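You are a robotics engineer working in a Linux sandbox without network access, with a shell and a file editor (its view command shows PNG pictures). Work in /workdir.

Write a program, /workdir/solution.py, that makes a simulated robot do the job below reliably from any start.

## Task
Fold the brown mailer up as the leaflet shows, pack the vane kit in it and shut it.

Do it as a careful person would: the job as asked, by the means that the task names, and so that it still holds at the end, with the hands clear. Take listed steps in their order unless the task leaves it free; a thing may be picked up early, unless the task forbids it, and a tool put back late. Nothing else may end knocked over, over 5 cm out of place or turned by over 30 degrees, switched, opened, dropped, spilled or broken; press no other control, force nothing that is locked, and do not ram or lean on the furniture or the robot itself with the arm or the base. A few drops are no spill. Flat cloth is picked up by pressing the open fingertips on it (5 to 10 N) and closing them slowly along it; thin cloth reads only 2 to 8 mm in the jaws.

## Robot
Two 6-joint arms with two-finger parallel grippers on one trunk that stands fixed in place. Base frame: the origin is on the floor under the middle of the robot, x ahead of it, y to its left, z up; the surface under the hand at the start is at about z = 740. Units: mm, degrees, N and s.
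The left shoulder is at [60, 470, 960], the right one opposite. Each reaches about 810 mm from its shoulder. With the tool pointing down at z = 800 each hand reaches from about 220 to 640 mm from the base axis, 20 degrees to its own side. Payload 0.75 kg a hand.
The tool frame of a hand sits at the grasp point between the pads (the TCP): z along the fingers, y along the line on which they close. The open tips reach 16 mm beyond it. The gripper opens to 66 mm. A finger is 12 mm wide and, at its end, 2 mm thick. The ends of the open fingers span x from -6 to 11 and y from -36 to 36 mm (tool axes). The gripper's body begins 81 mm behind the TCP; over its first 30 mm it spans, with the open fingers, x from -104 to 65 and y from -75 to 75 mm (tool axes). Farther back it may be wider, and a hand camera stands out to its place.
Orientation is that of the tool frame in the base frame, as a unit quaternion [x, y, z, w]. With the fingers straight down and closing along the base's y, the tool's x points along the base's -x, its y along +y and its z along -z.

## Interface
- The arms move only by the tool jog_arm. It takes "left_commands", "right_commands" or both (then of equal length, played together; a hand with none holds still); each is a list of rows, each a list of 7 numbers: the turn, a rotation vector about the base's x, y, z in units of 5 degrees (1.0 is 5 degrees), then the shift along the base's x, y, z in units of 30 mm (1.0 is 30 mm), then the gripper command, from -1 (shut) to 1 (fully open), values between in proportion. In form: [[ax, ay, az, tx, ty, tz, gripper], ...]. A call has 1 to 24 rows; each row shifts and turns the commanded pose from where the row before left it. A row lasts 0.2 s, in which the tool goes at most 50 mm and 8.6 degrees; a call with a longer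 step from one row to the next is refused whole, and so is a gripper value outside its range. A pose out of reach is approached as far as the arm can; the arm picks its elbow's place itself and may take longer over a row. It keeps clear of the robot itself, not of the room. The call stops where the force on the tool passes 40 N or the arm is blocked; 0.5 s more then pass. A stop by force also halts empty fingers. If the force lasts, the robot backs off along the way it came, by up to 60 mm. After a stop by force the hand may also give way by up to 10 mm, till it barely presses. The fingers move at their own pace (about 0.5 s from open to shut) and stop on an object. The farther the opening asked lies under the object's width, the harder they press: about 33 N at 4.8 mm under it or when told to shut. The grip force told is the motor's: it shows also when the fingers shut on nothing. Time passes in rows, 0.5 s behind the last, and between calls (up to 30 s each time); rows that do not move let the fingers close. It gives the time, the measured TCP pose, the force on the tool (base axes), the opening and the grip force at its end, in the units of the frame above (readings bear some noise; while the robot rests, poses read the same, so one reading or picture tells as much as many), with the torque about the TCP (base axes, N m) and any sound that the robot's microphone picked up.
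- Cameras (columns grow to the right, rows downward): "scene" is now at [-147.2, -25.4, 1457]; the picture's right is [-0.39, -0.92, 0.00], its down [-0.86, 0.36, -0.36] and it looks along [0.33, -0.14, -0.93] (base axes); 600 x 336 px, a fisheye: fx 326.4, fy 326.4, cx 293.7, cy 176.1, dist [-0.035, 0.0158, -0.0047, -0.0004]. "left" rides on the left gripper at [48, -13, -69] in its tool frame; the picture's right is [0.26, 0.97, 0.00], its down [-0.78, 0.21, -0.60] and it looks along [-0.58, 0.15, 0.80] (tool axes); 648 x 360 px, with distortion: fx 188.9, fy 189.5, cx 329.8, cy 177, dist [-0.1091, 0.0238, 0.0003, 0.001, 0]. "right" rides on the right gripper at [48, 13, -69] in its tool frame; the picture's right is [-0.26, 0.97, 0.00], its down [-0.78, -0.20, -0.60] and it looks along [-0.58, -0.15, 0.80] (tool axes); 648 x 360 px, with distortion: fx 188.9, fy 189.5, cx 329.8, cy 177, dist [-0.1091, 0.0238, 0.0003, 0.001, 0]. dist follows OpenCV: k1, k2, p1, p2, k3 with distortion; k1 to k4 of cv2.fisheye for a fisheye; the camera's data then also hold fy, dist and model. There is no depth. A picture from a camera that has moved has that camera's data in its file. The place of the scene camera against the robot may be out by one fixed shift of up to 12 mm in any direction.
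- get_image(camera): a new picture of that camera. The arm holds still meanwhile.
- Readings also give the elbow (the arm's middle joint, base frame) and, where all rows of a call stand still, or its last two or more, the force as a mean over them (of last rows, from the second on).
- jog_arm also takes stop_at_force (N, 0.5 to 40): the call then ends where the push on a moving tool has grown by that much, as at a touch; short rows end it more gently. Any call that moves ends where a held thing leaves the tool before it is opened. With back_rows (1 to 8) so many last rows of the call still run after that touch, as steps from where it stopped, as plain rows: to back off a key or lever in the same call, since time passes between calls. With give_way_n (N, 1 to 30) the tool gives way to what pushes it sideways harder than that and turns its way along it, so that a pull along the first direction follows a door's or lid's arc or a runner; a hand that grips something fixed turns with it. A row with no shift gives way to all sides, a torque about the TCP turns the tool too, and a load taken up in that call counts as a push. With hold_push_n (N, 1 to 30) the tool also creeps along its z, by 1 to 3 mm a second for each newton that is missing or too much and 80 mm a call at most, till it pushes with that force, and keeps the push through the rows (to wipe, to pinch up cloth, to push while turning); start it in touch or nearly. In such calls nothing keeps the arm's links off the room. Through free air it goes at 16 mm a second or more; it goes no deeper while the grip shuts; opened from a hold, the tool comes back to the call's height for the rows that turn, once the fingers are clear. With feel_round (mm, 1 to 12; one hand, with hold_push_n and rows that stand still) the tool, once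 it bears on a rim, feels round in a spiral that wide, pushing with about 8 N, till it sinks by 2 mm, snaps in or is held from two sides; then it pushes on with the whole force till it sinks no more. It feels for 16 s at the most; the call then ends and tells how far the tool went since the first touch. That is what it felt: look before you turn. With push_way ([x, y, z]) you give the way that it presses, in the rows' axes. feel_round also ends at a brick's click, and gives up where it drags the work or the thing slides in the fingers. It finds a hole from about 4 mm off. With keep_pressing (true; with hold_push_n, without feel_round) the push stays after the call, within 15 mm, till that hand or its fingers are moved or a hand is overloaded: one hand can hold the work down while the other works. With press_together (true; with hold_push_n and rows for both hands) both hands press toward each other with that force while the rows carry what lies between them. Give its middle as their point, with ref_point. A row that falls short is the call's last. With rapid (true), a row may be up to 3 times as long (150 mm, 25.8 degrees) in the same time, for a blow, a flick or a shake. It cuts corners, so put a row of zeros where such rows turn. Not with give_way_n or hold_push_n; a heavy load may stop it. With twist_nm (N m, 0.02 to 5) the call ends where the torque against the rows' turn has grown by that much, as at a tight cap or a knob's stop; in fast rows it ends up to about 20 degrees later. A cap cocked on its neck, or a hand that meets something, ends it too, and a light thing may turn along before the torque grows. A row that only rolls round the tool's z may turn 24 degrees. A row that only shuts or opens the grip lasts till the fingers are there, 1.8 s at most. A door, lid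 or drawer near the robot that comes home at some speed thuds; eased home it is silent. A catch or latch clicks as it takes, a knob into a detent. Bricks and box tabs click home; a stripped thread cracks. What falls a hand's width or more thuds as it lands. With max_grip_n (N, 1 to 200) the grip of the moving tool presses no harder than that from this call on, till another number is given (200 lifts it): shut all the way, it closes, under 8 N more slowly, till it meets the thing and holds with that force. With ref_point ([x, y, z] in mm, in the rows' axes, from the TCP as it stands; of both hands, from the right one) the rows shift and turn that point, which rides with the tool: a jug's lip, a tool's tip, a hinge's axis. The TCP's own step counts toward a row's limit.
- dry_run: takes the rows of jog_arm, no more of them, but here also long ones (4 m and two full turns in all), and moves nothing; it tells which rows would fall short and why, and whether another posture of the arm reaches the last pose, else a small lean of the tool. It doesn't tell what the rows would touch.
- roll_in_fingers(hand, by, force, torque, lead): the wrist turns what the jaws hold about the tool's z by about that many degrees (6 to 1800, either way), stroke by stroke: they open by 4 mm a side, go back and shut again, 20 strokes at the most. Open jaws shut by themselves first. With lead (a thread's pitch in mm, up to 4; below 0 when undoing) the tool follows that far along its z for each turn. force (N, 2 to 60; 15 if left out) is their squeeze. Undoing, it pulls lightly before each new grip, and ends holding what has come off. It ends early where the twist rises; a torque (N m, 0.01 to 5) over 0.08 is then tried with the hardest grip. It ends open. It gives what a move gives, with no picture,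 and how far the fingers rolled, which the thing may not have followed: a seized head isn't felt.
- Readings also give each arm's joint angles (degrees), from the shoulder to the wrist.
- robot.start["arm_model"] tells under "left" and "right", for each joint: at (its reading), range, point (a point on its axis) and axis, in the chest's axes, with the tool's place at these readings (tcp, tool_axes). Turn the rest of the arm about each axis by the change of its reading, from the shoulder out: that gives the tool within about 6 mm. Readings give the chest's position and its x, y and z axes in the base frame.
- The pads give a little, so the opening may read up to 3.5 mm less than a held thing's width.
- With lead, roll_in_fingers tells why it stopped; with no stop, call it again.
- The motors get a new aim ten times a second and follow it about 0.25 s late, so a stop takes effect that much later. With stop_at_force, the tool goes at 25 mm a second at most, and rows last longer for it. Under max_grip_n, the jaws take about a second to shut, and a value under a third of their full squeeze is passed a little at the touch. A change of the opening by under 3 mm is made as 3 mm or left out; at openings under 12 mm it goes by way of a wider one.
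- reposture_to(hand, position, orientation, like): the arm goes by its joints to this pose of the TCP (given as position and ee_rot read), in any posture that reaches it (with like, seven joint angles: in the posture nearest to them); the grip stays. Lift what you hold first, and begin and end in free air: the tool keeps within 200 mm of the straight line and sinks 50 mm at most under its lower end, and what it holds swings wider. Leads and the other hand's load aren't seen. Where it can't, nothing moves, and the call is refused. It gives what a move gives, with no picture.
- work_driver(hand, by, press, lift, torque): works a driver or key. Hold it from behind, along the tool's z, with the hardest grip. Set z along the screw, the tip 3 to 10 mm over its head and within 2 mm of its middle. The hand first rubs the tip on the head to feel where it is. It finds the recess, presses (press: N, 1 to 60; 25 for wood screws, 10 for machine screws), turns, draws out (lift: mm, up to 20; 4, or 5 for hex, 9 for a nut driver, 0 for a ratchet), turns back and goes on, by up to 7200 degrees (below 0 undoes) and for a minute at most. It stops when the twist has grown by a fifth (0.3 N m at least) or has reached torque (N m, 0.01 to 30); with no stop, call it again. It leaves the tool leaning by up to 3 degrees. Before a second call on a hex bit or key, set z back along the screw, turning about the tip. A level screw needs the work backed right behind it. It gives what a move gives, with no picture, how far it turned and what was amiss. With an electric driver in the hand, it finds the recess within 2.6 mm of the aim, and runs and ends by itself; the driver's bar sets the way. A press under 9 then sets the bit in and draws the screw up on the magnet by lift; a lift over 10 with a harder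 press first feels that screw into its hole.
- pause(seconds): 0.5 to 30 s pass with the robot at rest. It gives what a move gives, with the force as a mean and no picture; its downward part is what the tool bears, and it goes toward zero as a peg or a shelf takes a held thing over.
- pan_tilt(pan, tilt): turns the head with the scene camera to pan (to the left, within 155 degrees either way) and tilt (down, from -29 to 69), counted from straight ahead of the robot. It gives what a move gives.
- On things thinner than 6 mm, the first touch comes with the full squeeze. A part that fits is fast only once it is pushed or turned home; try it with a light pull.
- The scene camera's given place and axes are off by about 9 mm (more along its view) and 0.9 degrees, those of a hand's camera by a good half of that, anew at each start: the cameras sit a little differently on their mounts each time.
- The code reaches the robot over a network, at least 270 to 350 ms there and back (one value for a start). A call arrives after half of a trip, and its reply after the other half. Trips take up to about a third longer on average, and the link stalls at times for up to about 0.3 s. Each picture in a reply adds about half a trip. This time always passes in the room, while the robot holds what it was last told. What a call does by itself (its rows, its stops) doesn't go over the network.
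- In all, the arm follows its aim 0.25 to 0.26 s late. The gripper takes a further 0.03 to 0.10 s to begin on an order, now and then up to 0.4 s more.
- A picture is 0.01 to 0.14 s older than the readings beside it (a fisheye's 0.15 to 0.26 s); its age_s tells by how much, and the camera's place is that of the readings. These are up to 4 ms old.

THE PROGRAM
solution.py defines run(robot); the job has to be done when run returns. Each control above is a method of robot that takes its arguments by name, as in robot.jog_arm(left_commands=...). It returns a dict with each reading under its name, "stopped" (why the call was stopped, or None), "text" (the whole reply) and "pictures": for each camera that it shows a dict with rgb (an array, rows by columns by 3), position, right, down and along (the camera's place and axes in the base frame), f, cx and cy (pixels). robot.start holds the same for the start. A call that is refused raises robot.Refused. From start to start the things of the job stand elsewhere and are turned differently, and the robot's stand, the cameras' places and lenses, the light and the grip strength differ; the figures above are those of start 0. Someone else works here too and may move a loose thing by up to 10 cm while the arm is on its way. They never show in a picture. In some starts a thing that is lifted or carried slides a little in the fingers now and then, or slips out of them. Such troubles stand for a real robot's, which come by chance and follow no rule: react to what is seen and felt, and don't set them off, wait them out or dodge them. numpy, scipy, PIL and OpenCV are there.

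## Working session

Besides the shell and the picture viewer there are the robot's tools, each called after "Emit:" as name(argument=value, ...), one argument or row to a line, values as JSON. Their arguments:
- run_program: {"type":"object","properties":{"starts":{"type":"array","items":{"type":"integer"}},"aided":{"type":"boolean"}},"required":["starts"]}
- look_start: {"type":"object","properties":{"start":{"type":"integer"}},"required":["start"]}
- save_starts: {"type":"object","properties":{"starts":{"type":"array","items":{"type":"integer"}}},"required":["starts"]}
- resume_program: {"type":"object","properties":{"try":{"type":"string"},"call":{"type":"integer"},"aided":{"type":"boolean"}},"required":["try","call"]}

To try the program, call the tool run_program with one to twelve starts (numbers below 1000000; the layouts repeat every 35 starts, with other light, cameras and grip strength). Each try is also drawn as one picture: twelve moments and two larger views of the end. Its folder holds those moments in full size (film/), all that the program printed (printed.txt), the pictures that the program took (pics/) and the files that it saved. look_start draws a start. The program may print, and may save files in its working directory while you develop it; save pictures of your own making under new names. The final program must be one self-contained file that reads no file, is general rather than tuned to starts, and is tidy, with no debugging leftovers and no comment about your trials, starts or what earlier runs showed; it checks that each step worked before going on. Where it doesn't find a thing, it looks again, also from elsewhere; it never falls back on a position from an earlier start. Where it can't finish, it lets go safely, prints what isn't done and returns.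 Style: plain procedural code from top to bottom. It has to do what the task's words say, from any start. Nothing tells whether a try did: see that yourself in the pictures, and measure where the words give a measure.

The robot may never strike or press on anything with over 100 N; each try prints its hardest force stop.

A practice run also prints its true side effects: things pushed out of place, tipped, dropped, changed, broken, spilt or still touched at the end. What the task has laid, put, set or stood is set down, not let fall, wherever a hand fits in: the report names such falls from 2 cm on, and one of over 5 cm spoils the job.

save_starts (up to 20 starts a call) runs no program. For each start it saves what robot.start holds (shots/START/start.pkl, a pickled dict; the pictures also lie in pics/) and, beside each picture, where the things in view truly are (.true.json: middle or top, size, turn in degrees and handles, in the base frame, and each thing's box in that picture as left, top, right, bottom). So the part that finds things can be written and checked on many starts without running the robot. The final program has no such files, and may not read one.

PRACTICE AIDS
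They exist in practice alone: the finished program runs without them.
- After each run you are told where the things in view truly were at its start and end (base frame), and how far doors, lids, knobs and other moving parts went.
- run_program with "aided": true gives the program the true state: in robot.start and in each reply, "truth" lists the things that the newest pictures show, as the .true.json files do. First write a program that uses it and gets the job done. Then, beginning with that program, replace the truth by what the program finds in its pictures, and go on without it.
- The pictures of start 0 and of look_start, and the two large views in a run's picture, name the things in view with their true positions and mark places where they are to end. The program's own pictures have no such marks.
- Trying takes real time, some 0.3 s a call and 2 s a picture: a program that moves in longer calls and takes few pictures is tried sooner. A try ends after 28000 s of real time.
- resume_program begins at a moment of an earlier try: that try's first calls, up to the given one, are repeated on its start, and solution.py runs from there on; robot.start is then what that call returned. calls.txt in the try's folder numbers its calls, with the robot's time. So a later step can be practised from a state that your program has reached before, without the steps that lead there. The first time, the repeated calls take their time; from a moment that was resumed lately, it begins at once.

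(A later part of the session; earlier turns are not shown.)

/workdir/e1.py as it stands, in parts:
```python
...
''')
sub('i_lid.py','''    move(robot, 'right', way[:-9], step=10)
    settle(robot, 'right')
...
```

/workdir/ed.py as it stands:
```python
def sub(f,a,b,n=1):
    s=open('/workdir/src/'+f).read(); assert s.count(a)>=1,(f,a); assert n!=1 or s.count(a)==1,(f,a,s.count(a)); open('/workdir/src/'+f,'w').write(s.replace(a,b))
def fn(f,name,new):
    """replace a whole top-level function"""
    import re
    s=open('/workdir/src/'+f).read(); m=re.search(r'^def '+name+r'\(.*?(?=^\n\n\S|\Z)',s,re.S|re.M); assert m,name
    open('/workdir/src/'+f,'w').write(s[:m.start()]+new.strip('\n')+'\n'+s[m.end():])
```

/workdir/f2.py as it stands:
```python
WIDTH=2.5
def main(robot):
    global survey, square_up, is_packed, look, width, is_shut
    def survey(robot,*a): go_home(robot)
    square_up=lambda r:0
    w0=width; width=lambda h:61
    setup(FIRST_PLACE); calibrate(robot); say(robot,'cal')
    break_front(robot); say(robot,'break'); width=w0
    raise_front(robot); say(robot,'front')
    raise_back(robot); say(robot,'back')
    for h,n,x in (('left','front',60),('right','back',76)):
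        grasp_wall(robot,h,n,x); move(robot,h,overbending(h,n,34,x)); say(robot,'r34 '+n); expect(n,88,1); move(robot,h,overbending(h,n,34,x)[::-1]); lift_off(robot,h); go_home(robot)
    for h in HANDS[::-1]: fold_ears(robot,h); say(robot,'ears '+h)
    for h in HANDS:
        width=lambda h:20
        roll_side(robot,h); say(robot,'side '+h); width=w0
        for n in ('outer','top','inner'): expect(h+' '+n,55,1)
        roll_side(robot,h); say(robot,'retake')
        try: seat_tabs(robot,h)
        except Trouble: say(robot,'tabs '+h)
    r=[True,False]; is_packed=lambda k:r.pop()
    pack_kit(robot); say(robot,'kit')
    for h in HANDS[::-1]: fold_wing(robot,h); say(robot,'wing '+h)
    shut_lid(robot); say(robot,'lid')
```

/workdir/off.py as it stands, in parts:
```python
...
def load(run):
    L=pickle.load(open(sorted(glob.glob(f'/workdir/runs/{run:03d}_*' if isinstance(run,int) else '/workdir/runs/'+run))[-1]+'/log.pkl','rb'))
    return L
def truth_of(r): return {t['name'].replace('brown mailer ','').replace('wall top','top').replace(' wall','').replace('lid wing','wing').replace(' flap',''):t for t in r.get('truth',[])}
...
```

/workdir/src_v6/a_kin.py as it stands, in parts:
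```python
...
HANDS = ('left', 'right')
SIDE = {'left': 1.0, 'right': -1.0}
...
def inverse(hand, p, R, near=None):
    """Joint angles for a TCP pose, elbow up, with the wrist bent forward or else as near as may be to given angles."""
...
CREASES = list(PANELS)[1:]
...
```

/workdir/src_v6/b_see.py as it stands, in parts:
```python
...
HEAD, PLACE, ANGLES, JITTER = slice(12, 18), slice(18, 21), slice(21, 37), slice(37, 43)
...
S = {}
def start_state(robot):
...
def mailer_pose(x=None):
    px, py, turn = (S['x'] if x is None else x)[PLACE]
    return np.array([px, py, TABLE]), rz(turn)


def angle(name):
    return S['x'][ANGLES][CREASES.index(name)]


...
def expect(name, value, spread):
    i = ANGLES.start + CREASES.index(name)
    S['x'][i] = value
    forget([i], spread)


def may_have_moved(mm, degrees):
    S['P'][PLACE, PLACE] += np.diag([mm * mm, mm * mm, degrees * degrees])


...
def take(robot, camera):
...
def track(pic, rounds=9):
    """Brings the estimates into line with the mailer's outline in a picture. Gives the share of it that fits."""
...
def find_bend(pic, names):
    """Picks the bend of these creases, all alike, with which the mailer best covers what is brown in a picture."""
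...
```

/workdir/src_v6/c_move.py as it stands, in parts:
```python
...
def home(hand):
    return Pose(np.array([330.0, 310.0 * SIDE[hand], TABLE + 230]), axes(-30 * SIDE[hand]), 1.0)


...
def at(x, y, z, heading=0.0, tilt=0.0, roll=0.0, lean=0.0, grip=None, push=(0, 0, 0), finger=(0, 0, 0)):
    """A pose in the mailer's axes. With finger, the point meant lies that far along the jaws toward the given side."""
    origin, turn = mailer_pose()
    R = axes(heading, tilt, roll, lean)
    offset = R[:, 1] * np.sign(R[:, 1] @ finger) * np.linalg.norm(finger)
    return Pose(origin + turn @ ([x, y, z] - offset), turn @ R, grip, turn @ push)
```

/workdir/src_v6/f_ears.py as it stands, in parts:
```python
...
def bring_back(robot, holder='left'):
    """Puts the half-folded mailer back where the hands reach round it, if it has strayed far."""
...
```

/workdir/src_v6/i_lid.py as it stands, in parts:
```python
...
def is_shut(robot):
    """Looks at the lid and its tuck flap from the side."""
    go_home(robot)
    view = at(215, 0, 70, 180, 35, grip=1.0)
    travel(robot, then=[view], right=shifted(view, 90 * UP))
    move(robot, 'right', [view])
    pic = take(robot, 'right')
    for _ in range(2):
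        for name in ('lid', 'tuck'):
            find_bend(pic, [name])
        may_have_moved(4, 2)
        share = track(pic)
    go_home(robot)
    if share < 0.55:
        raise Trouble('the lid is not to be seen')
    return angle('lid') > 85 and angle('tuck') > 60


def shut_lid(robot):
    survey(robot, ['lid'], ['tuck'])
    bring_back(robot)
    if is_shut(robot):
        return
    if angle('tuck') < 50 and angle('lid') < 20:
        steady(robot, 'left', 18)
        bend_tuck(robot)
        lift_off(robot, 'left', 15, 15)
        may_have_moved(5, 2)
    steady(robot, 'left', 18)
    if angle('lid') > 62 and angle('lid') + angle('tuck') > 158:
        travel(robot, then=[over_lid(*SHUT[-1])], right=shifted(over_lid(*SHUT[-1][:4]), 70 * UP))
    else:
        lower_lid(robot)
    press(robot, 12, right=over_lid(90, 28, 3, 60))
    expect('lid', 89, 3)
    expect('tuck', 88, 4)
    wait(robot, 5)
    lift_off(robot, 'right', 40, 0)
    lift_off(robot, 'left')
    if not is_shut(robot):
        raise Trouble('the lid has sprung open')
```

View /workdir/runs/085_start87/film.png

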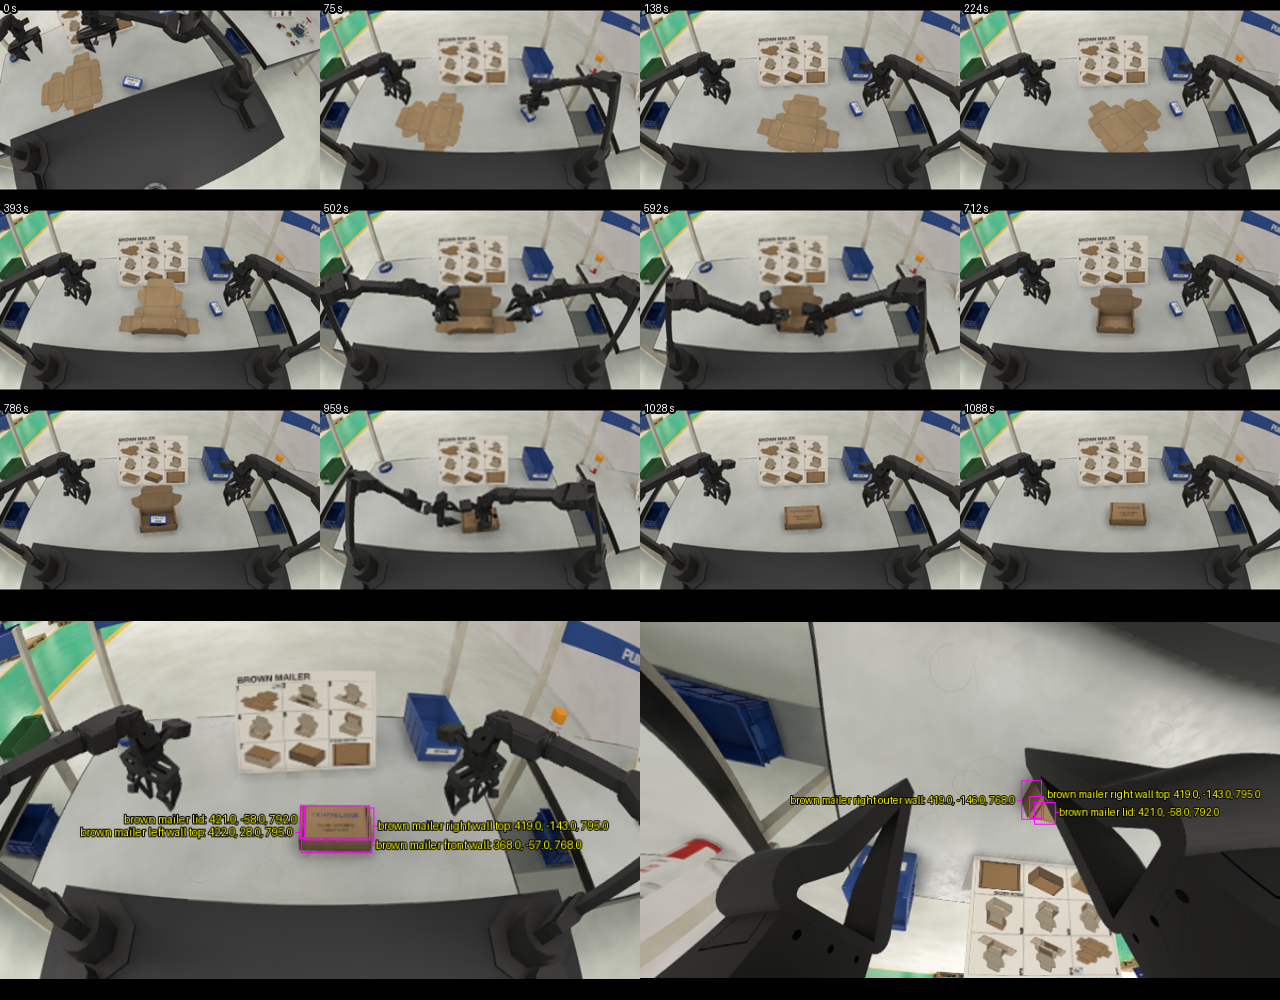

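```bash
cd /workdir/runs/085_start87 && ls . pics | tail -32 && tail -130 calls.txt | cut -c1-60 | awk '{printf "%s %s %s %s | ", $1,$2,$3,$4; if (NR%4==0) print ""}'
```

```text
447_right.json
447_right.png
451_left.json
451_left.png
457_right.json
457_right.png
469_left.json
469_left.png
474_right.json
474_right.png
501_right.json
501_right.png
506_scene.json
506_scene.png
508_left.json
508_left.png
517_scene.json
517_scene.png
519_left.json
519_left.png
528_scene.json
528_scene.png
530_left.json
530_left.png
539_scene.json
539_scene.png
541_left.json
541_left.png
550_scene.json
550_scene.png
552_left.json
552_left.png
390 826.8 s get_image | 391 829.5 s jog_arm | 392 831.2 s jog_arm | 393 832.3 s jog_arm | 
394 836.8 s jog_arm | 395 837.1 s get_image | 396 839.6 s jog_arm | 397 842.9 s jog_arm | 
398 844.9 s jog_arm | 399 847.4 s jog_arm | 400 848.8 s jog_arm | 401 850.7 s jog_arm | 
402 852.9 s jog_arm | 403 854.4 s jog_arm | 404 859.2 s jog_arm | 405 859.6 s get_image | 
406 864.1 s jog_arm | 407 866.0 s jog_arm | 408 866.4 s get_image | 409 868.8 s jog_arm | 
410 872.9 s jog_arm | 411 878.1 s jog_arm | 412 878.5 s get_image | 413 880.6 s jog_arm | 
414 881.9 s jog_arm | 415 883.6 s jog_arm | 416 884.7 s jog_arm | 417 887.8 s jog_arm | 
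418 888.1 s get_image | 419 891.0 s jog_arm | 420 892.7 s jog_arm | 421 898.1 s jog_arm | 
422 907.0 s pause | 423 909.4 s jog_arm | 424 911.1 s jog_arm | 425 912.7 s jog_arm | 
426 914.6 s jog_arm | 427 915.9 s jog_arm | 428 917.1 s jog_arm | 429 917.5 s get_image | 
430 919.7 s jog_arm | 431 920.9 s jog_arm | 432 922.6 s jog_arm | 433 927.2 s jog_arm | 
434 927.6 s get_image | 435 930.5 s jog_arm | 436 933.7 s jog_arm | 437 935.0 s jog_arm | 
438 936.5 s jog_arm | 439 937.7 s jog_arm | 440 939.4 s jog_arm | 441 940.4 s jog_arm | 
442 941.9 s jog_arm | 443 943.7 s jog_arm | 444 945.4 s jog_arm | 445 946.9 s jog_arm | 
446 948.3 s jog_arm | 447 949.5 s jog_arm | 448 950.8 s jog_arm | 449 952.3 s jog_arm | 
450 953.3 s jog_arm | 451 959.1 s pause | 452 960.8 s jog_arm | 453 962.1 s jog_arm | 
454 963.7 s jog_arm | 455 965.4 s jog_arm | 456 967.1 s jog_arm | 457 972.8 s jog_arm | 
458 976.9 s jog_arm | 459 978.7 s jog_arm | 460 979.1 s get_image | 461 981.3 s jog_arm | 
462 985.4 s jog_arm | 463 986.5 s reposture_to | 464 987.6 s reposture_to | 465 988.0 s get_image | 
466 992.4 s jog_arm | 467 992.7 s get_image | 468 995.3 s jog_arm | 469 996.7 s jog_arm | 
470 998.1 s jog_arm | 471 999.6 s jog_arm | 472 1001.3 s jog_arm | 473 1005.0 s jog_arm | 
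474 1006.0 s reposture_to | 475 1007.1 s reposture_to | 476 1007.5 s get_image | 477 1011.9 s jog_arm | 
478 1012.4 s get_image | 479 1015.6 s jog_arm | 480 1017.1 s jog_arm | 481 1018.6 s jog_arm | 
482 1020.1 s jog_arm | 483 1021.8 s jog_arm | 484 1025.4 s jog_arm | 485 1026.5 s reposture_to | 
486 1027.6 s reposture_to | 487 1027.9 s get_image | 488 1032.4 s jog_arm | 489 1032.7 s get_image | 
490 1035.9 s jog_arm | 491 1037.3 s jog_arm | 492 1038.9 s jog_arm | 493 1040.4 s jog_arm | 
494 1042.0 s jog_arm | 495 1045.6 s jog_arm | 496 1046.7 s reposture_to | 497 1047.7 s reposture_to | 
498 1048.0 s get_image | 499 1052.7 s jog_arm | 500 1053.0 s get_image | 501 1056.1 s jog_arm | 
502 1057.6 s jog_arm | 503 1059.0 s jog_arm | 504 1060.5 s jog_arm | 505 1062.2 s jog_arm | 
506 1065.8 s jog_arm | 507 1067.0 s reposture_to | 508 1068.1 s reposture_to | 509 1068.4 s get_image | 
510 1072.8 s jog_arm | 511 1073.2 s get_image | 512 1075.9 s jog_arm | 513 1077.3 s jog_arm | 
514 1078.8 s jog_arm | 515 1080.3 s jog_arm | 516 1081.9 s jog_arm | 517 1085.6 s jog_arm | 
518 1086.7 s reposture_to | 519 1087.8 s reposture_to | 
```

```bash
cd /workdir/runs/085_start87 && ls pics | grep png | tail -22 | tr '\n' ' ' && python3 - <<'E'
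import cv2,numpy as np
def im(n):
    a=cv2.imread(f'pics/{n}.png'); return cv2.resize(a,(648,360))
import glob
fs=[f[5:-4] for f in sorted(glob.glob('pics/*.png'))][-14:-8]
print(fs)
cv2.imwrite('/workdir/v.png',np.vstack([np.hstack([im(fs[i]),im(fs[i+1])]) for i in (0,2,4)]))
E
```

```text
412_left.png 417_right.png 427_scene.png 429_right.png 434_left.png 444_scene.png 447_right.png 451_left.png 457_right.png 469_left.png 474_right.png 501_right.png 506_scene.png 508_left.png 517_scene.png 519_left.png 528_scene.png 530_left.png 539_scene.png 541_left.png 550_scene.png 552_left.png ['457_right', '469_left', '474_right', '501_right', '506_scene', '508_left']
```

View /workdir/v.png

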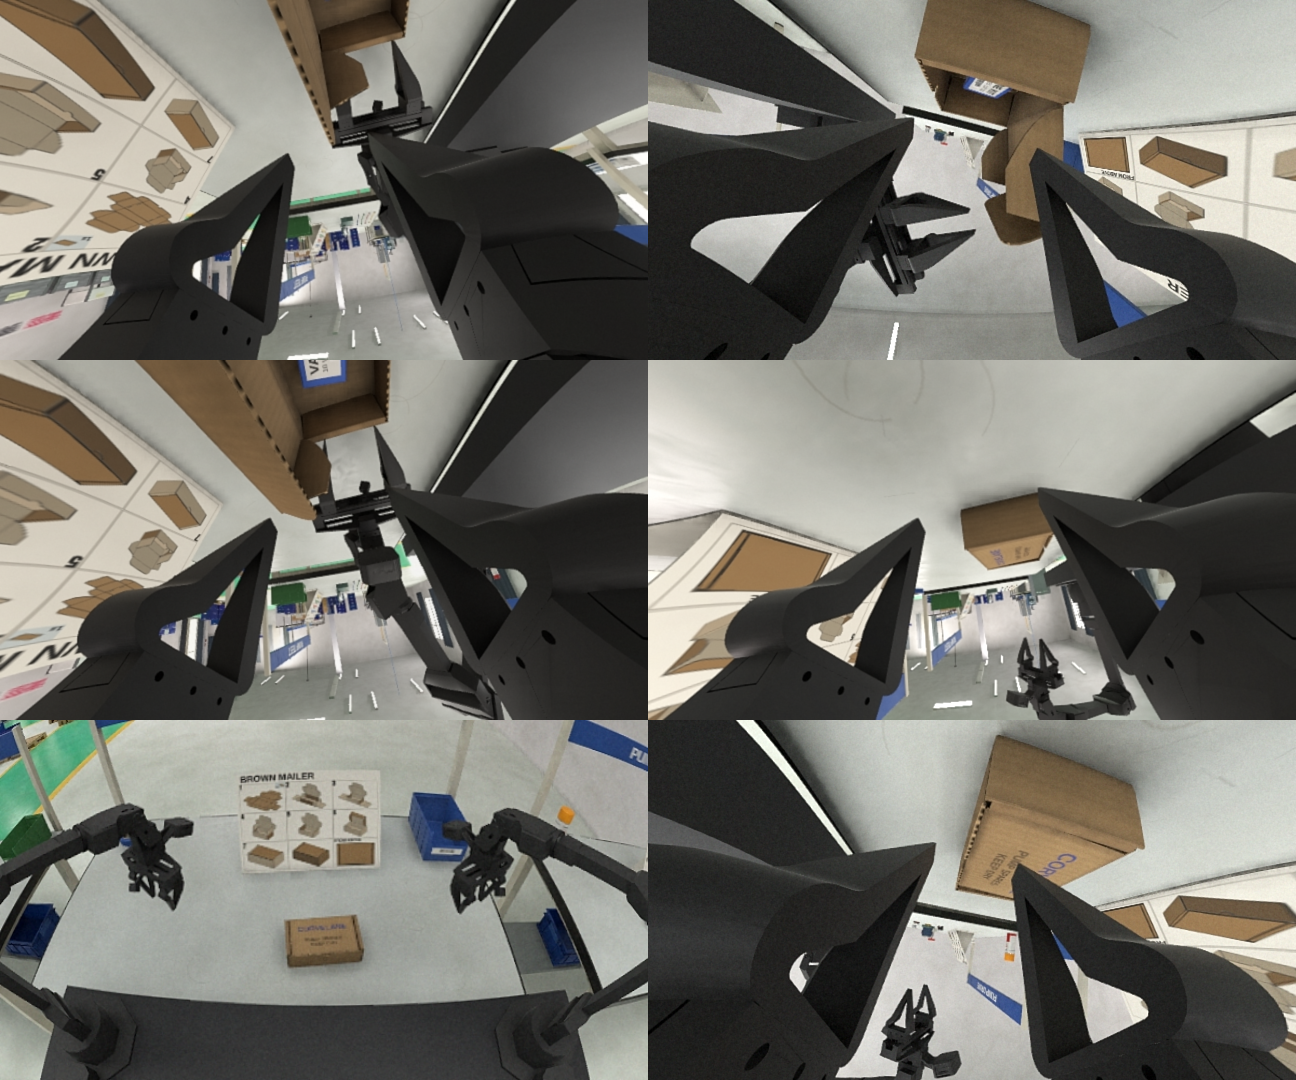

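```bash
cd /workdir && cat off.py | head -40; cat runs/085_start87/pics/501_right.json | head -c 900; echo; python3 - <<'E'
import cv2,numpy as np,glob
ims=[]
for s in (81,83,85,88,90,87):
    fs=sorted(glob.glob(f'/workdir/runs/085_start{s}/pics/*_right.png'))
    a=cv2.imread(fs[-1])[60:260,180:480]; cv2.putText(a,str(s),(5,20),0,.6,(0,0,255),2); ims.append(a)
cv2.imwrite('/workdir/v.png',np.vstack([np.hstack(ims[:3]),np.hstack(ims[3:])]))
E
```

```text
import pickle,glob,copy
for f in ('a_kin','b_see','c_move'): exec(open(f'/workdir/src/{f}.py').read())
np.set_printoptions(precision=1,suppress=True,linewidth=170)
def load(run):
    L=pickle.load(open(sorted(glob.glob(f'/workdir/runs/{run:03d}_*' if isinstance(run,int) else '/workdir/runs/'+run))[-1]+'/log.pkl','rb'))
    return L
def truth_of(r): return {t['name'].replace('brown mailer ','').replace('wall top','top').replace(' wall','').replace('lid wing','wing').replace(' flap',''):t for t in r.get('truth',[])}
def shots(L,cam=None):
    last=None
    for n,k,r in L:
        if 'left_position' in r: last=r
        for c,p in r['pictures'].items():
            if n!='get_image' or (cam and c not in cam): continue
            S.clear(); S.update(copy.deepcopy(r['S'])); S['reply']=last
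            q=dict(p,rgb=cv2.imdecode(p['rgb'],1)[:,:,::-1].copy())
            class R:
                def get_image(camera): return {'pictures':{c:q}}
            yield r,take(R,c)
{"position": [421.1, -312.0, 858.1], "right": [-0.9807, 0.1021, 0.1664], "down": [0.1888, 0.2779, 0.9419], "along": [0.0499, 0.9552, -0.2918], "f": 188.9, "cx": 329.8, "cy": 177.0, "fy": 189.5, "dist": [-0.1091, 0.0238, 0.0003, 0.001, 0], "model": "radial", "age_s": 0.029}
```

View /workdir/v.png

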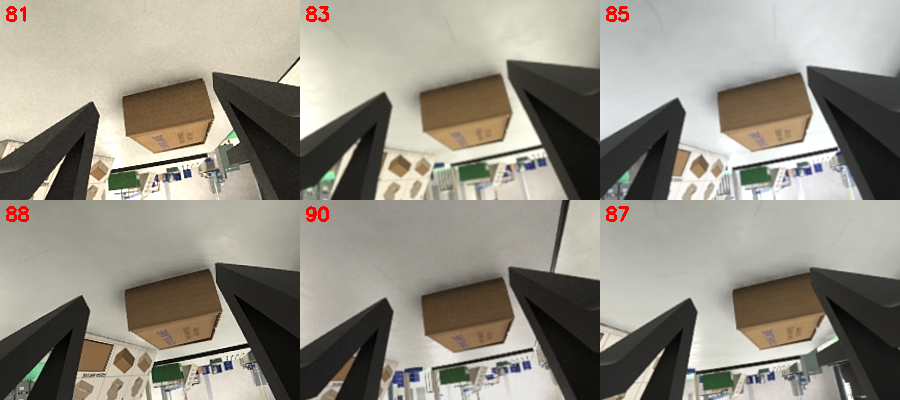

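```bash
cd /workdir && cat > t_shut.py <<'E'
import json,sys
from off import *
from multiprocessing import Pool
exec(open('src/d_prep.py').read())
def pic_of(f):
    j=json.load(open(f[:-4]+'.json')); j={k:(np.array(v) if isinstance(v,list) else v) for k,v in j.items()}
    j['rgb']=cv2.imread(f)[:,:,::-1].copy(); return j
def one(d):
    fs=sorted(glob.glob(d+'/pics/*_right.png'))
    class R0: start={h+k:v for h in HANDS for k,v in (('_position',[330,310*SIDE[h],970]),('_ee_rot',[0,1,0,0]),('_joint angles',[0,10,0,60,0,90,0]))}
    start_state(R0)
    def tk(f):
        p=pic_of(f); C=np.column_stack([p['right'],p['down'],p['along']]); pl,ax=S['mount']['right']
        Rt=C@ax.T; u,_,v=np.linalg.svd(Rt); Rt=u@v; pt=p['position']-Rt@pl
        q=inverse('right',pt,Rt); S['reply']=dict(S['reply'],**{'right_position':pt,'right_ee_rot':Rotation.from_matrix(Rt).as_quat(),'right_joint angles':np.insert(q,2,0)})
        class R:
            def get_image(camera): return {'pictures':{'right':p}}
        return take(R,'right')
    tk(fs[0]); pic=tk(fs[-1])
    for n in CREASES: expect(n,90,1)
    expect('lid',91,1)
    best=(0,)
    x0,P0=S['x'].copy(),S['P'].copy()
    for dx in range(-30,31,15):
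      for t in (-105,-97,-90,-83):
        S.update(x=x0.copy(),P=P0.copy()); S['x'][PLACE]=[378+dx,0,t]; s=track(pic); s=track(pic)
        if s>best[0]: best=(s,S['x'].copy())
    out=f'{d[-3:]} best {best[0]:.2f} '
    for dy in (-25,-18,-12,-6,0,6,12,18,25):
        S['x']=best[1].copy(); S['P']=np.diag(np.r_[[0.15]*12,[1]*6,[2,2,1],[1]*16,[1]*6]**2)
        S['x'][PLACE][:2]+=mailer_pose()[1][:2,1]*dy
        expect('lid',89,3); expect('tuck',88,4)
        for _ in range(2):
            for name in ('lid','tuck'): find_bend(pic,[name])
            may_have_moved(4,2); share=track(pic)
        out+=f"| {share:.2f} {angle('lid'):.0f} {angle('tuck'):.0f} "
    return out
with Pool(8) as p:
    for l in p.map(one,sorted(glob.glob('/workdir/runs/085_*'))): print(l)
E
python3 t_shut.py
```

```text
108 best 0.97 | 0.97 87 88 | 0.97 87 88 | 0.97 87 88 | 0.97 87 88 | 0.97 87 88 | 0.97 87 81 | 0.97 101 61 | 0.97 101 61 | 0.97 101 61 
t81 best 0.97 | 0.97 87 88 | 0.97 87 88 | 0.97 87 88 | 0.97 87 88 | 0.97 87 88 | 0.97 87 81 | 0.96 99 66 | 0.96 99 66 | 0.96 103 60 
t82 best 0.97 | 0.50 88 88 | 0.97 88 88 | 0.97 88 88 | 0.97 88 88 | 0.97 87 88 | 0.97 89 78 | 0.96 95 72 | 0.96 102 59 | 0.97 98 67 
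t83 best 0.97 | 0.97 87 88 | 0.97 87 88 | 0.97 87 88 | 0.97 87 88 | 0.97 87 88 | 0.97 87 81 | 0.97 99 66 | 0.97 102 60 | 0.97 102 59 
t84 best 0.97 | 0.49 87 88 | 0.97 87 88 | 0.97 87 88 | 0.97 86 88 | 0.97 86 88 | 0.97 87 81 | 0.97 102 60 | 0.97 102 60 | 0.97 102 61 
t85 best 0.97 | 0.54 88 88 | 0.97 88 88 | 0.97 88 88 | 0.97 88 88 | 0.97 88 88 | 0.97 88 80 | 0.97 102 60 | 0.97 102 60 | 0.97 102 60 
t87 best 0.96 | 0.56 88 88 | 0.96 90 88 | 0.96 90 88 | 0.96 90 88 | 0.96 90 88 | 0.96 90 88 | 0.96 88 47 | 0.96 88 47 | 0.96 94 26 
t88 best 0.96 | 0.53 87 88 | 0.97 87 88 | 0.97 87 88 | 0.97 87 88 | 0.97 87 88 | 0.97 87 82 | 0.95 104 55 | 0.95 105 52 | 0.95 105 52 
t89 best 0.96 | 0.97 87 88 | 0.97 87 88 | 0.97 87 88 | 0.97 87 88 | 0.97 87 88 | 0.96 89 78 | 0.96 102 61 | 0.96 101 61 | 0.96 101 61 
t90 best 0.95 | 0.97 87 88 | 0.97 87 88 | 0.97 87 88 | 0.97 87 88 | 0.97 87 88 | 0.97 88 80 | 0.96 100 64 | 0.96 99 66 | 0.96 98 66 
t91 best 0.96 | 0.95 89 88 | 0.96 89 88 | 0.96 88 88 | 0.96 89 88 | 0.95 89 88 | 0.97 87 79 | 0.96 94 72 | 0.96 98 67 | 0.96 97 67 
t92 best 0.97 | 0.52 88 88 | 0.97 87 88 | 0.97 87 88 | 0.97 87 88 | 0.97 87 88 | 0.97 87 81 | 0.97 104 56 | 0.96 105 51 | 0.94 108 46 
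```

```bash
cd /workdir && cat > t_shut2.py <<'E'
import sys
from off import *
from multiprocessing import Pool
class R:
    def __init__(s,p): s.p=p
    def get_image(s,camera):
        p=dict(s.p[camera]); p['rgb']=cv2.imdecode(p['rgb'],1)[:,:,::-1]; return {'pictures':{camera:p}}
def one(d):
    try: L=pickle.load(open(d+'/log.pkl','rb'))
    except Exception: return []
    out=[]; T={}; last=None
    for n,k,r in L:
        T|=truth_of(r); w=r.get('where',[])
        if 'left_position' in r: last=r
        if n=='get_image' and k['camera']=='right' and w and w[-1].startswith('is_shut') and r['pictures'] and 'lid' in T:
            row=[]
            for pre in (0,1):
                for dy in (-14,0,14):
                    S.clear(); S.update(copy.deepcopy(r['S'])); S['reply']=last; S.setdefault('lying','base')
                    pic=take(R(r['pictures']),'right')
                    S['x'][PLACE][:2]+=mailer_pose()[1][:2,1]*dy
                    if pre: may_have_moved(8,3); track(pic)
                    for _ in range(2):
                        for name in ('lid','tuck'): find_bend(pic,[name])
                        may_have_moved(4,2); share=track(pic)
                    row.append((share,angle('lid'),angle('tuck')))
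            out.append((d[-11:],r['n'],T['lid']['now'],T['tuck']['now'],row))
    return out
with Pool(8) as p: A=sum(p.map(one,sorted(glob.glob('/workdir/runs/07[0-7]_*')+glob.glob('/workdir/runs/084_*')+glob.glob('/workdir/runs/06[5-9]_*'))),[])
pickle.dump(A,open('shut.pkl','wb'))
for kind,sel in (('open',lambda a:a[2]<10 and a[3]<30),('shut',lambda a:a[2]>89 and a[3]>80)):
    B=[a for a in A if sel(a)]; print(kind,len(B))
    for j in range(6):
        v=np.array([a[4][j] for a in B]); e=v[:,1:]-np.array([a[2:4] for a in B])
        print('  ',j,'share min %.2f'%v[:,0].min(),'lid err',np.percentile(e[:,0],[0,50,100]),'tuck err',np.percentile(e[:,1],[0,50,100]),'pass',((v[:,0]>=.55)&(v[:,1]>85)&(v[:,2]>60)).sum())
for a in A:
    if not(a[2]<10 and a[3]<30) and not (a[2]>89 and a[3]>80): print(a[0],a[1],'L%.0f T%.0f'%a[2:4],' | '.join('%.2f %.0f %.0f'%v for v in a[4]))
E
python3 t_shut2.py
```

```text
open 34
   0 share min 0.59 lid err [-1.7 -0.6  0.3] tuck err [-0.5  0.6  2.8] pass 0
   1 share min 0.59 lid err [-1.4 -0.2  0.5] tuck err [-0.7  0.3  2.5] pass 0
   2 share min 0.59 lid err [-1.1 -0.1  0.7] tuck err [-0.9  0.2  2.3] pass 0
   3 share min 0.59 lid err [-2.  -0.3  0.4] tuck err [-0.7  0.4  2.2] pass 0
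   4 share min 0.59 lid err [-2.  -0.3  0.4] tuck err [-0.7  0.4  2.5] pass 0
   5 share min 0.59 lid err [-2.  -0.3  0.5] tuck err [-0.7  0.4  2.6] pass 0
shut 34
   0 share min 0.89 lid err [-4.4 -2.8 -1. ] tuck err [-12.   -0.3   0.1] pass 34
   1 share min 0.89 lid err [-4.4 -2.8 -1. ] tuck err [-14.9  -0.3   0.1] pass 34
   2 share min 0.87 lid err [-3.9  7.3 14.7] tuck err [-40.4 -22.8  -9.2] pass 22
   3 share min 0.89 lid err [-4.5 -3.1 -1.1] tuck err [-5.2 -0.3  0.1] pass 34
   4 share min 0.88 lid err [-4.4 -3.1 -1.4] tuck err [-5.3 -0.3  0.1] pass 34
   5 share min 0.89 lid err [-4.5 -3.3 -1.3] tuck err [-5.  -0.4  0.1] pass 34
075_start38 458 L-1 T61 0.97 -2 60 | 0.97 -1 59 | 0.97 -1 59 | 0.97 -1 59 | 0.97 -1 59 | 0.97 -1 59
075_start38 505 L-1 T56 0.97 -1 55 | 0.97 -1 55 | 0.97 -1 54 | 0.97 -1 54 | 0.97 -1 55 | 0.97 -1 54
075_start38 552 L-1 T61 0.97 -2 59 | 0.97 -2 59 | 0.97 -2 59 | 0.97 -2 59 | 0.97 -2 59 | 0.97 -2 59
075_start38 600 L-1 T61 0.97 -2 59 | 0.97 -1 59 | 0.97 -1 59 | 0.97 -1 59 | 0.97 -1 59 | 0.97 -1 59
075_start38 648 L-0 T56 0.97 -1 56 | 0.97 -0 55 | 0.97 -0 55 | 0.97 -0 55 | 0.97 -0 55 | 0.97 -0 55
076_start45 540 L33 T75 0.94 32 76 | 0.94 33 76 | 0.94 33 75 | 0.94 33 76 | 0.94 33 76 | 0.94 33 76
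076_start48 516 L34 T75 0.91 33 76 | 0.91 33 75 | 0.91 33 75 | 0.91 33 75 | 0.91 33 75 | 0.91 33 75
076_start49 493 L34 T75 0.92 33 76 | 0.91 33 75 | 0.91 33 75 | 0.92 33 75 | 0.91 33 75 | 0.91 33 75
077_start62 470 L30 T70 0.95 32 68 | 0.95 33 67 | 0.94 33 67 | 0.94 32 68 | 0.94 32 68 | 0.94 32 68
084_start73 576 L34 T76 0.93 33 77 | 0.93 34 76 | 0.93 34 76 | 0.93 34 76 | 0.93 34 76 | 0.93 34 76
```

```bash
cd /workdir && python3 - <<'E'
from ed import *
sub('i_lid.py',"""    view = at(215, 0, 70, 180, 35, grip=1.0)
""","""    view = at(215, -12, 70, 180, 35, grip=1.0)
""")
sub('i_lid.py',"""    pic = take(robot, 'right')
    for _ in range(2):
""","""    pic = take(robot, 'right')
    may_have_moved(8, 3)
    track(pic)
    for _ in range(2):
""")
sub('i_lid.py',"""def shut_lid(robot):
    survey(robot, ['lid'], ['tuck'])
    bring_back(robot)
""","""def shut_lid(robot):
    \"\"\"Bends the tuck flap, brings the lid down and presses it home. The front wall is a handle only while the lid is up.\"\"\"
    survey(robot, ['lid'], ['tuck'])
    if angle('lid') < 45:
        bring_back(robot)
""")
E
sed -e 's/for dy in (-14,0,14):/for dy in (-20,0,20):/' -e "s/                    if pre: may/                    expect('lid',89,3); expect('tuck',88,4)\n                    if pre: may/" t_shut2.py > t_shut3.py; python3 t_shut3.py; python3 fake.py f2.py | tail -4
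```

```text
open 34
   0 share min 0.68 lid err [-3.9 -1.6 -0.7] tuck err [ 0.   2.1 16.1] pass 0
   1 share min 0.59 lid err [-1.4 -0.4  0.5] tuck err [-0.6  0.5  2.1] pass 0
   2 share min 0.68 lid err [-0.6  0.3  1.8] tuck err [-2.5 -0.1  3.8] pass 0
   3 share min 0.74 lid err [-1.8 -0.4  0.7] tuck err [-2.1  0.5  4.6] pass 0
   4 share min 0.73 lid err [-1.8 -0.4  0.7] tuck err [-1.1  0.4  4.7] pass 0
   5 share min 0.72 lid err [-1.8 -0.4  0.8] tuck err [-1.7  0.5  4.8] pass 0
shut 34
   0 share min 0.90 lid err [-4.3 -2.7 -0.9] tuck err [-0.7 -0.3  0.1] pass 34
   1 share min 0.89 lid err [-4.4 -2.8 -1. ] tuck err [-14.9  -0.3   0.1] pass 34
   2 share min 0.51 lid err [-3.3  7.3 14.1] tuck err [-62.7 -25.5 -16.1] pass 18
   3 share min 0.89 lid err [-4.4 -3.2 -1.1] tuck err [-0.8 -0.3  0.1] pass 34
   4 share min 0.88 lid err [-4.4 -3.1 -1.4] tuck err [-0.8 -0.3  0.1] pass 34
   5 share min 0.89 lid err [-4.5 -3.4 -1.3] tuck err [-0.8 -0.3  0.1] pass 34
075_start38 458 L-1 T61 0.97 -2 60 | 0.97 -1 59 | 0.97 -1 59 | 0.97 -2 60 | 0.97 -2 60 | 0.97 -2 60
075_start38 505 L-1 T56 0.97 -1 56 | 0.97 -1 55 | 0.97 0 53 | 0.97 -1 55 | 0.97 -1 55 | 0.97 -1 55
075_start38 552 L-1 T61 0.97 -2 59 | 0.97 -2 59 | 0.97 -1 58 | 0.97 -2 59 | 0.97 -2 59 | 0.97 -2 59
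075_start38 600 L-1 T61 0.97 -2 59 | 0.97 -1 59 | 0.97 -1 58 | 0.97 -2 59 | 0.97 -2 59 | 0.97 -2 59
075_start38 648 L-0 T56 0.97 -1 56 | 0.97 -0 55 | 0.97 1 53 | 0.97 -1 55 | 0.97 -1 55 | 0.97 -1 55
076_start45 540 L33 T75 0.94 32 76 | 0.94 33 76 | 0.94 33 75 | 0.93 34 74 | 0.94 34 74 | 0.93 34 74
076_start48 516 L34 T75 0.91 33 76 | 0.90 33 75 | 0.90 33 75 | 0.90 34 75 | 0.90 34 75 | 0.91 34 75
076_start49 493 L34 T75 0.91 33 76 | 0.92 33 76 | 0.91 33 75 | 0.92 33 75 | 0.92 33 75 | 0.92 33 75
077_start62 470 L30 T70 0.95 32 68 | 0.95 33 67 | 0.94 33 66 | 0.91 33 66 | 0.93 33 66 | 0.94 33 66
084_start73 576 L34 T76 0.93 33 77 | 0.93 33 77 | 0.93 34 76 | 0.93 34 76 | 0.93 34 76 | 0.93 34 76
kit          r.box=6:rail/tuck@pack_kit:12
wing right   l.box=10:cam/tuck@fold_wing:13
wing left    r.box=10:cam/tuck@fold_wing:13
lid          r.box=6:cam/lid@shut_lid:9 bend_tuck:10
```

```bash
cd /workdir && cat src/[a-j]_*.py > solution.py && python3 -m py_compile solution.py && cp solution.py final_v3.py && cp -r src src_v7 && diff final_v2.py final_v3.py
```

```text
1580c1580
<     view = at(215, 0, 70, 180, 35, grip=1.0)
---
>     view = at(215, -12, 70, 180, 35, grip=1.0)
1583a1584,1585
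>     may_have_moved(8, 3)
>     track(pic)
1595a1598
>     """Bends the tuck flap, brings the lid down and presses it home. The front wall is a handle only while the lid is up."""
1597c1600,1601
<     bring_back(robot)
---
>     if angle('lid') < 45:
>         bring_back(robot)
```

Emit:
run_program(
  starts=[93,94,95,96,97,98,99,100,101,102,103,104],
)

```text
start 93: the program ran to its end; ended at 987 s after 466 calls; force stops 0; side effects: none; picture: runs/086_start93/film.png
truly, at the start (base frame, mm): brown mailer middle [338.0, 181.0, 741.0], turned -100.0 degrees; vane kit middle [308.0, -68.0, 753.0], turned 72.0 degrees; brown mailer inside top [342.0, 180.0, 743.0], turned -100.0 degrees; brown mailer left inner wall middle [369.0, 353.0, 741.0], turned to 0.0 degrees (shut 90.0, open 0.0); brown mailer left wall top middle [363.0, 324.0, 741.0], turned to 0.0 degrees (shut 90.0, open 0.0); brown mailer left outer wall middle [358.0, 294.0, 741.0], turned to -0.0 degrees (shut 90.0, open 0.0); brown mailer left front ear middle [280.0, 301.0, 741.0], turned to -0.0 degrees (shut 90.0, open 0.0); brown mailer left back ear middle [433.0, 273.0, 741.0], turned to 0.0 degrees (shut 90.0, open 0.0); brown mailer right inner wall middle [307.0, 10.0, 741.0], turned to 0.0 degrees (shut 90.0, open 0.0); brown mailer right wall top middle [312.0, 39.0, 741.0], turned to 0.0 degrees (shut 90.0, open 0.0); brown mailer right back ear middle [395.0, 61.0, 741.0], turned to 0.0 degrees (shut 90.0, open 0.0); brown mailer right outer wall middle [317.0, 68.0, 741.0], turned to -0.0 degrees (shut 90.0, open 0.0); brown mailer left lid wing middle [510.0, 248.0, 741.0], turned to 0.0 degrees (shut 90.0, open 0.0); brown mailer right lid wing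 middle [475.0, 59.0, 741.0], turned to 0.0 degrees (shut 90.0, open 0.0); brown mailer front wall middle [260.0, 195.0, 741.0], turned to 0.0 degrees (shut 90.0, open 0.0); brown mailer right front ear middle [242.0, 89.0, 741.0], turned to -0.0 degrees (shut 90.0, open 0.0)
truly, at the end (base frame, mm): brown mailer middle [380.0, 0.0, 741.0], turned -89.0 degrees; vane kit middle [380.0, -3.0, 756.0], turned 85.0 degrees; brown mailer left wall top middle [378.0, 85.0, 795.0], turned to 86.9 degrees (shut 90.0, open 0.0); brown mailer right wall top middle [382.0, -86.0, 795.0], turned to 86.9 degrees (shut 90.0, open 0.0); brown mailer left outer wall middle [378.0, 88.0, 768.0], turned to 89.5 degrees (shut 90.0, open 0.0); brown mailer right front ear middle [352.0, -86.0, 767.0], turned to 89.4 degrees (shut 90.0, open 0.0); brown mailer right outer wall middle [382.0, -89.0, 768.0], turned to 89.5 degrees (shut 90.0, open 0.0); brown mailer left lid wing middle [379.0, 76.0, 773.0], turned to 91.4 degrees (shut 90.0, open 0.0); brown mailer right inner wall middle [382.0, -82.0, 769.0], turned to 92.3 degrees (shut 90.0, open 0.0); brown mailer right lid wing middle [383.0, -77.0, 773.0], turned to 91.6 degrees (shut 90.0, open 0.0); brown mailer right back ear middle [412.0, -85.0, 766.0], turned to 89.5 degrees (shut 90.0, open 0.0); brown mailer lid middle [381.0, 0.0, 792.0], turned to 91.3 degrees (shut 90.0, open 0.0); brown mailer front wall middle [327.0, -2.0, 768.0], turned to 89.2 degrees (shut 90.0, open 0.0); brown mailer tuck flap middle [330.0, -2.0, 767.0], turned to 88.2 degrees (shut 90.0, open 0.0); brown mailer back wall middle [432.0, 1.0, 768.0], turned to 91.2 degrees (shut 90.0, open 0.0); leaflet middle [710.0, 130.0, 873.0], turned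 -83.0 degrees
truly, parts that move: brown mailer left inner wall turns from 90 (shut) to 0 (open) degrees: 0 at the start, 0 to 109.6 on the way, 92.3 at the end; brown mailer left wall top turns from 90 (shut) to 0 (open) degrees: 0 at the start, -0.2 to 94.1 on the way, 86.9 at the end; brown mailer left outer wall turns from 90 (shut) to 0 (open) degrees: -0 at the start, -0.1 to 90.5 on the way, 89.5 at the end; brown mailer left front ear turns from 90 (shut) to 0 (open) degrees: -0 at the start, -43.9 to 172 on the way, 89.4 at the end; brown mailer left back ear turns from 90 (shut) to 0 (open) degrees: 0 at the start, -24.4 to 172 on the way, 89.5 at the end; brown mailer right inner wall turns from 90 (shut) to 0 (open) degrees: 0 at the start, 0 to 111 on the way, 92.3 at the end; brown mailer right wall top turns from 90 (shut) to 0 (open) degrees: 0 at the start, 0 to 99.3 on the way, 86.9 at the end; brown mailer right back ear turns from 90 (shut) to 0 (open) degrees: 0 at the start, -23.4 to 172 on the way, 89.5 at the end
The mailer is folded, packed and shut.

start 94: the program ran to its end; ended at 939 s after 453 calls; force stops 0; side effects: none; picture: runs/086_start94/film.png
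truly, at the start (base frame, mm): brown mailer middle [365.0, 245.0, 741.0], turned -30.0 degrees; vane kit middle [270.0, 43.0, 753.0], turned -26.0 degrees; brown mailer inside top [367.0, 248.0, 743.0], turned -30.0 degrees; brown mailer front wall middle [326.0, 177.0, 741.0], turned to 0.0 degrees (shut 90.0, open 0.0); brown mailer right front ear middle [421.0, 124.0, 741.0], turned to -0.0 degrees (shut 90.0, open 0.0); brown mailer left back ear middle [310.0, 366.0, 741.0], turned to 0.0 degrees (shut 90.0, open 0.0); brown mailer left lid wing middle [360.0, 429.0, 741.0], turned to 0.0 degrees (shut 90.0, open 0.0); brown mailer left outer wall middle [265.0, 302.0, 741.0], turned to -0.0 degrees (shut 90.0, open 0.0); brown mailer left wall top middle [240.0, 317.0, 741.0], turned to 0.0 degrees (shut 90.0, open 0.0); brown mailer left front ear middle [233.0, 231.0, 741.0], turned to -0.0 degrees (shut 90.0, open 0.0); brown mailer left inner wall middle [214.0, 331.0, 741.0], turned to 0.0 degrees (shut 90.0, open 0.0); brown mailer back wall middle [405.0, 314.0, 741.0], turned to -0.0 degrees (shut 90.0, open 0.0); brown mailer lid middle [443.0, 381.0, 741.0], turned to -0.0 degrees (shut 90.0, open 0.0); brown mailer right outer wall middle [465.0, 188.0, 741.0], turned to -0.0 degrees (shut 90.0, open 0.0); brown mailer right wall top middle [491.0, 173.0, 741.0], turned to 0.0 degrees (shut 90.0, open 0.0); brown mailer right inner wall middle [517.0, 159.0, 741.0], turned to 0.0 degrees (shut 90.0, open 0.0)
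truly, at the end (base frame, mm): brown mailer middle [392.0, -9.0, 741.0], turned -83.0 degrees; vane kit middle [395.0, -14.0, 756.0], turned -89.0 degrees; brown mailer right wall top middle [403.0, -94.0, 795.0], turned to 86.9 degrees (shut 90.0, open 0.0); brown mailer left wall top middle [381.0, 75.0, 795.0], turned to 86.6 degrees (shut 90.0, open 0.0); brown mailer right front ear middle [373.0, -98.0, 767.0], turned to 89.4 degrees (shut 90.0, open 0.0); brown mailer right outer wall middle [404.0, -97.0, 768.0], turned to 89.5 degrees (shut 90.0, open 0.0); brown mailer right inner wall middle [403.0, -90.0, 769.0], turned to 92.3 degrees (shut 90.0, open 0.0); brown mailer right lid wing middle [402.0, -85.0, 773.0], turned to 91.2 degrees (shut 90.0, open 0.0); brown mailer left outer wall middle [381.0, 79.0, 768.0], turned to 89.5 degrees (shut 90.0, open 0.0); brown mailer right back ear middle [432.0, -90.0, 766.0], turned to 89.5 degrees (shut 90.0, open 0.0); brown mailer left lid wing middle [383.0, 67.0, 773.0], turned to 91.0 degrees (shut 90.0, open 0.0); brown mailer lid middle [393.0, -9.0, 792.0], turned to 91.3 degrees (shut 90.0, open 0.0); brown mailer front wall middle [340.0, -16.0, 768.0], turned to 89.2 degrees (shut 90.0, open 0.0); brown mailer tuck flap middle [343.0, -16.0, 767.0], turned to 88.2 degrees (shut 90.0, open 0.0); brown mailer back wall middle [444.0, -3.0, 768.0], turned to 91.3 degrees (shut 90.0, open 0.0); leaflet middle [730.0, 185.0, 873.0], turned -104.0 degrees
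truly, parts that move: brown mailer front wall turns from 90 (shut) to 0 (open) degrees: 0 at the start, 0 to 150.4 on the way, 89.2 at the end; brown mailer right front ear turns from 90 (shut) to 0 (open) degrees: -0 at the start, -35.9 to 172 on the way, 89.4 at the end; brown mailer left back ear turns from 90 (shut) to 0 (open) degrees: 0 at the start, -29.7 to 172 on the way, 89.5 at the end; brown mailer left lid wing turns from 90 (shut) to 0 (open) degrees: 0 at the start, -1.5 to 172 on the way, 91 at the end; brown mailer left outer wall turns from 90 (shut) to 0 (open) degrees: -0 at the start, -0.1 to 90.5 on the way, 89.5 at the end; brown mailer left wall top turns from 90 (shut) to 0 (open) degrees: 0 at the start, -0.3 to 98.2 on the way, 86.6 at the end; brown mailer left front ear turns from 90 (shut) to 0 (open) degrees: -0 at the start, -35.9 to 172 on the way, 89.4 at the end; brown mailer left inner wall turns from 90 (shut) to 0 (open) degrees: 0 at the start, 0 to 109.3 on the way, 92.6 at the end
The mailer is folded, packed and shut.

start 95: the program ran to its end; ended at 991 s after 480 calls; force stops 1, the hardest at 40 N; side effects: none; picture: runs/086_start95/film.png
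truly, at the start (base frame, mm): brown mailer middle [255.0, 95.0, 741.0], turned -95.0 degrees; vane kit middle [405.0, -100.0, 753.0], turned 75.0 degrees; brown mailer inside top [259.0, 95.0, 743.0], turned -95.0 degrees; brown mailer left lid wing middle [420.0, 177.0, 741.0], turned to 0.0 degrees (shut 90.0, open 0.0); brown mailer right inner wall middle [240.0, -79.0, 741.0], turned to 0.0 degrees (shut 90.0, open 0.0); brown mailer right wall top middle [243.0, -49.0, 741.0], turned to 0.0 degrees (shut 90.0, open 0.0); brown mailer left back ear middle [341.0, 196.0, 741.0], turned to 0.0 degrees (shut 90.0, open 0.0); brown mailer right outer wall middle [245.0, -20.0, 741.0], turned to -0.0 degrees (shut 90.0, open 0.0); brown mailer right back ear middle [323.0, -19.0, 741.0], turned to 0.0 degrees (shut 90.0, open 0.0); leaflet middle [667.0, 204.0, 873.0], turned -79.0 degrees; brown mailer left inner wall middle [270.0, 268.0, 741.0], turned to 0.0 degrees (shut 90.0, open 0.0); brown mailer left wall top middle [267.0, 239.0, 741.0], turned to 0.0 degrees (shut 90.0, open 0.0); brown mailer right front ear middle [168.0, -6.0, 741.0], turned to -0.0 degrees (shut 90.0, open 0.0); brown mailer left outer wall middle [265.0, 210.0, 741.0], turned to -0.0 degrees (shut 90.0, open 0.0); brown mailer right lid wing middle [404.0, -14.0, 741.0], turned to 0.0 degrees (shut 90.0, open 0.0); brown mailer back wall middle [334.0, 88.0, 741.0], turned to -0.0 degrees (shut 90.0, open 0.0)
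truly, at the end (base frame, mm): brown mailer middle [371.0, -7.0, 741.0], turned -88.0 degrees; vane kit middle [373.0, -9.0, 756.0], turned 88.0 degrees; brown mailer right wall top middle [374.0, -92.0, 795.0], turned to 87.0 degrees (shut 90.0, open 0.0); brown mailer left wall top middle [369.0, 79.0, 795.0], turned to 85.5 degrees (shut 90.0, open 0.0); brown mailer right front ear middle [344.0, -93.0, 767.0], turned to 89.4 degrees (shut 90.0, open 0.0); brown mailer right outer wall middle [374.0, -95.0, 768.0], turned to 89.5 degrees (shut 90.0, open 0.0); brown mailer left outer wall middle [369.0, 82.0, 768.0], turned to 89.5 degrees (shut 90.0, open 0.0); brown mailer right inner wall middle [374.0, -88.0, 769.0], turned to 92.2 degrees (shut 90.0, open 0.0); brown mailer right lid wing middle [374.0, -83.0, 773.0], turned to 91.5 degrees (shut 90.0, open 0.0); brown mailer left lid wing middle [369.0, 70.0, 773.0], turned to 91.1 degrees (shut 90.0, open 0.0); brown mailer right back ear middle [403.0, -91.0, 766.0], turned to 89.5 degrees (shut 90.0, open 0.0); brown mailer lid middle [372.0, -7.0, 792.0], turned to 91.3 degrees (shut 90.0, open 0.0); brown mailer front wall middle [319.0, -8.0, 768.0], turned to 89.1 degrees (shut 90.0, open 0.0); brown mailer tuck flap middle [322.0, -8.0, 767.0], turned to 88.3 degrees (shut 90.0, open 0.0); leaflet middle [667.0, 204.0, 873.0], turned -79.0 degrees; brown mailer back wall middle [423.0, -5.0, 768.0], turned to 91.4 degrees (shut 90.0, open 0.0)
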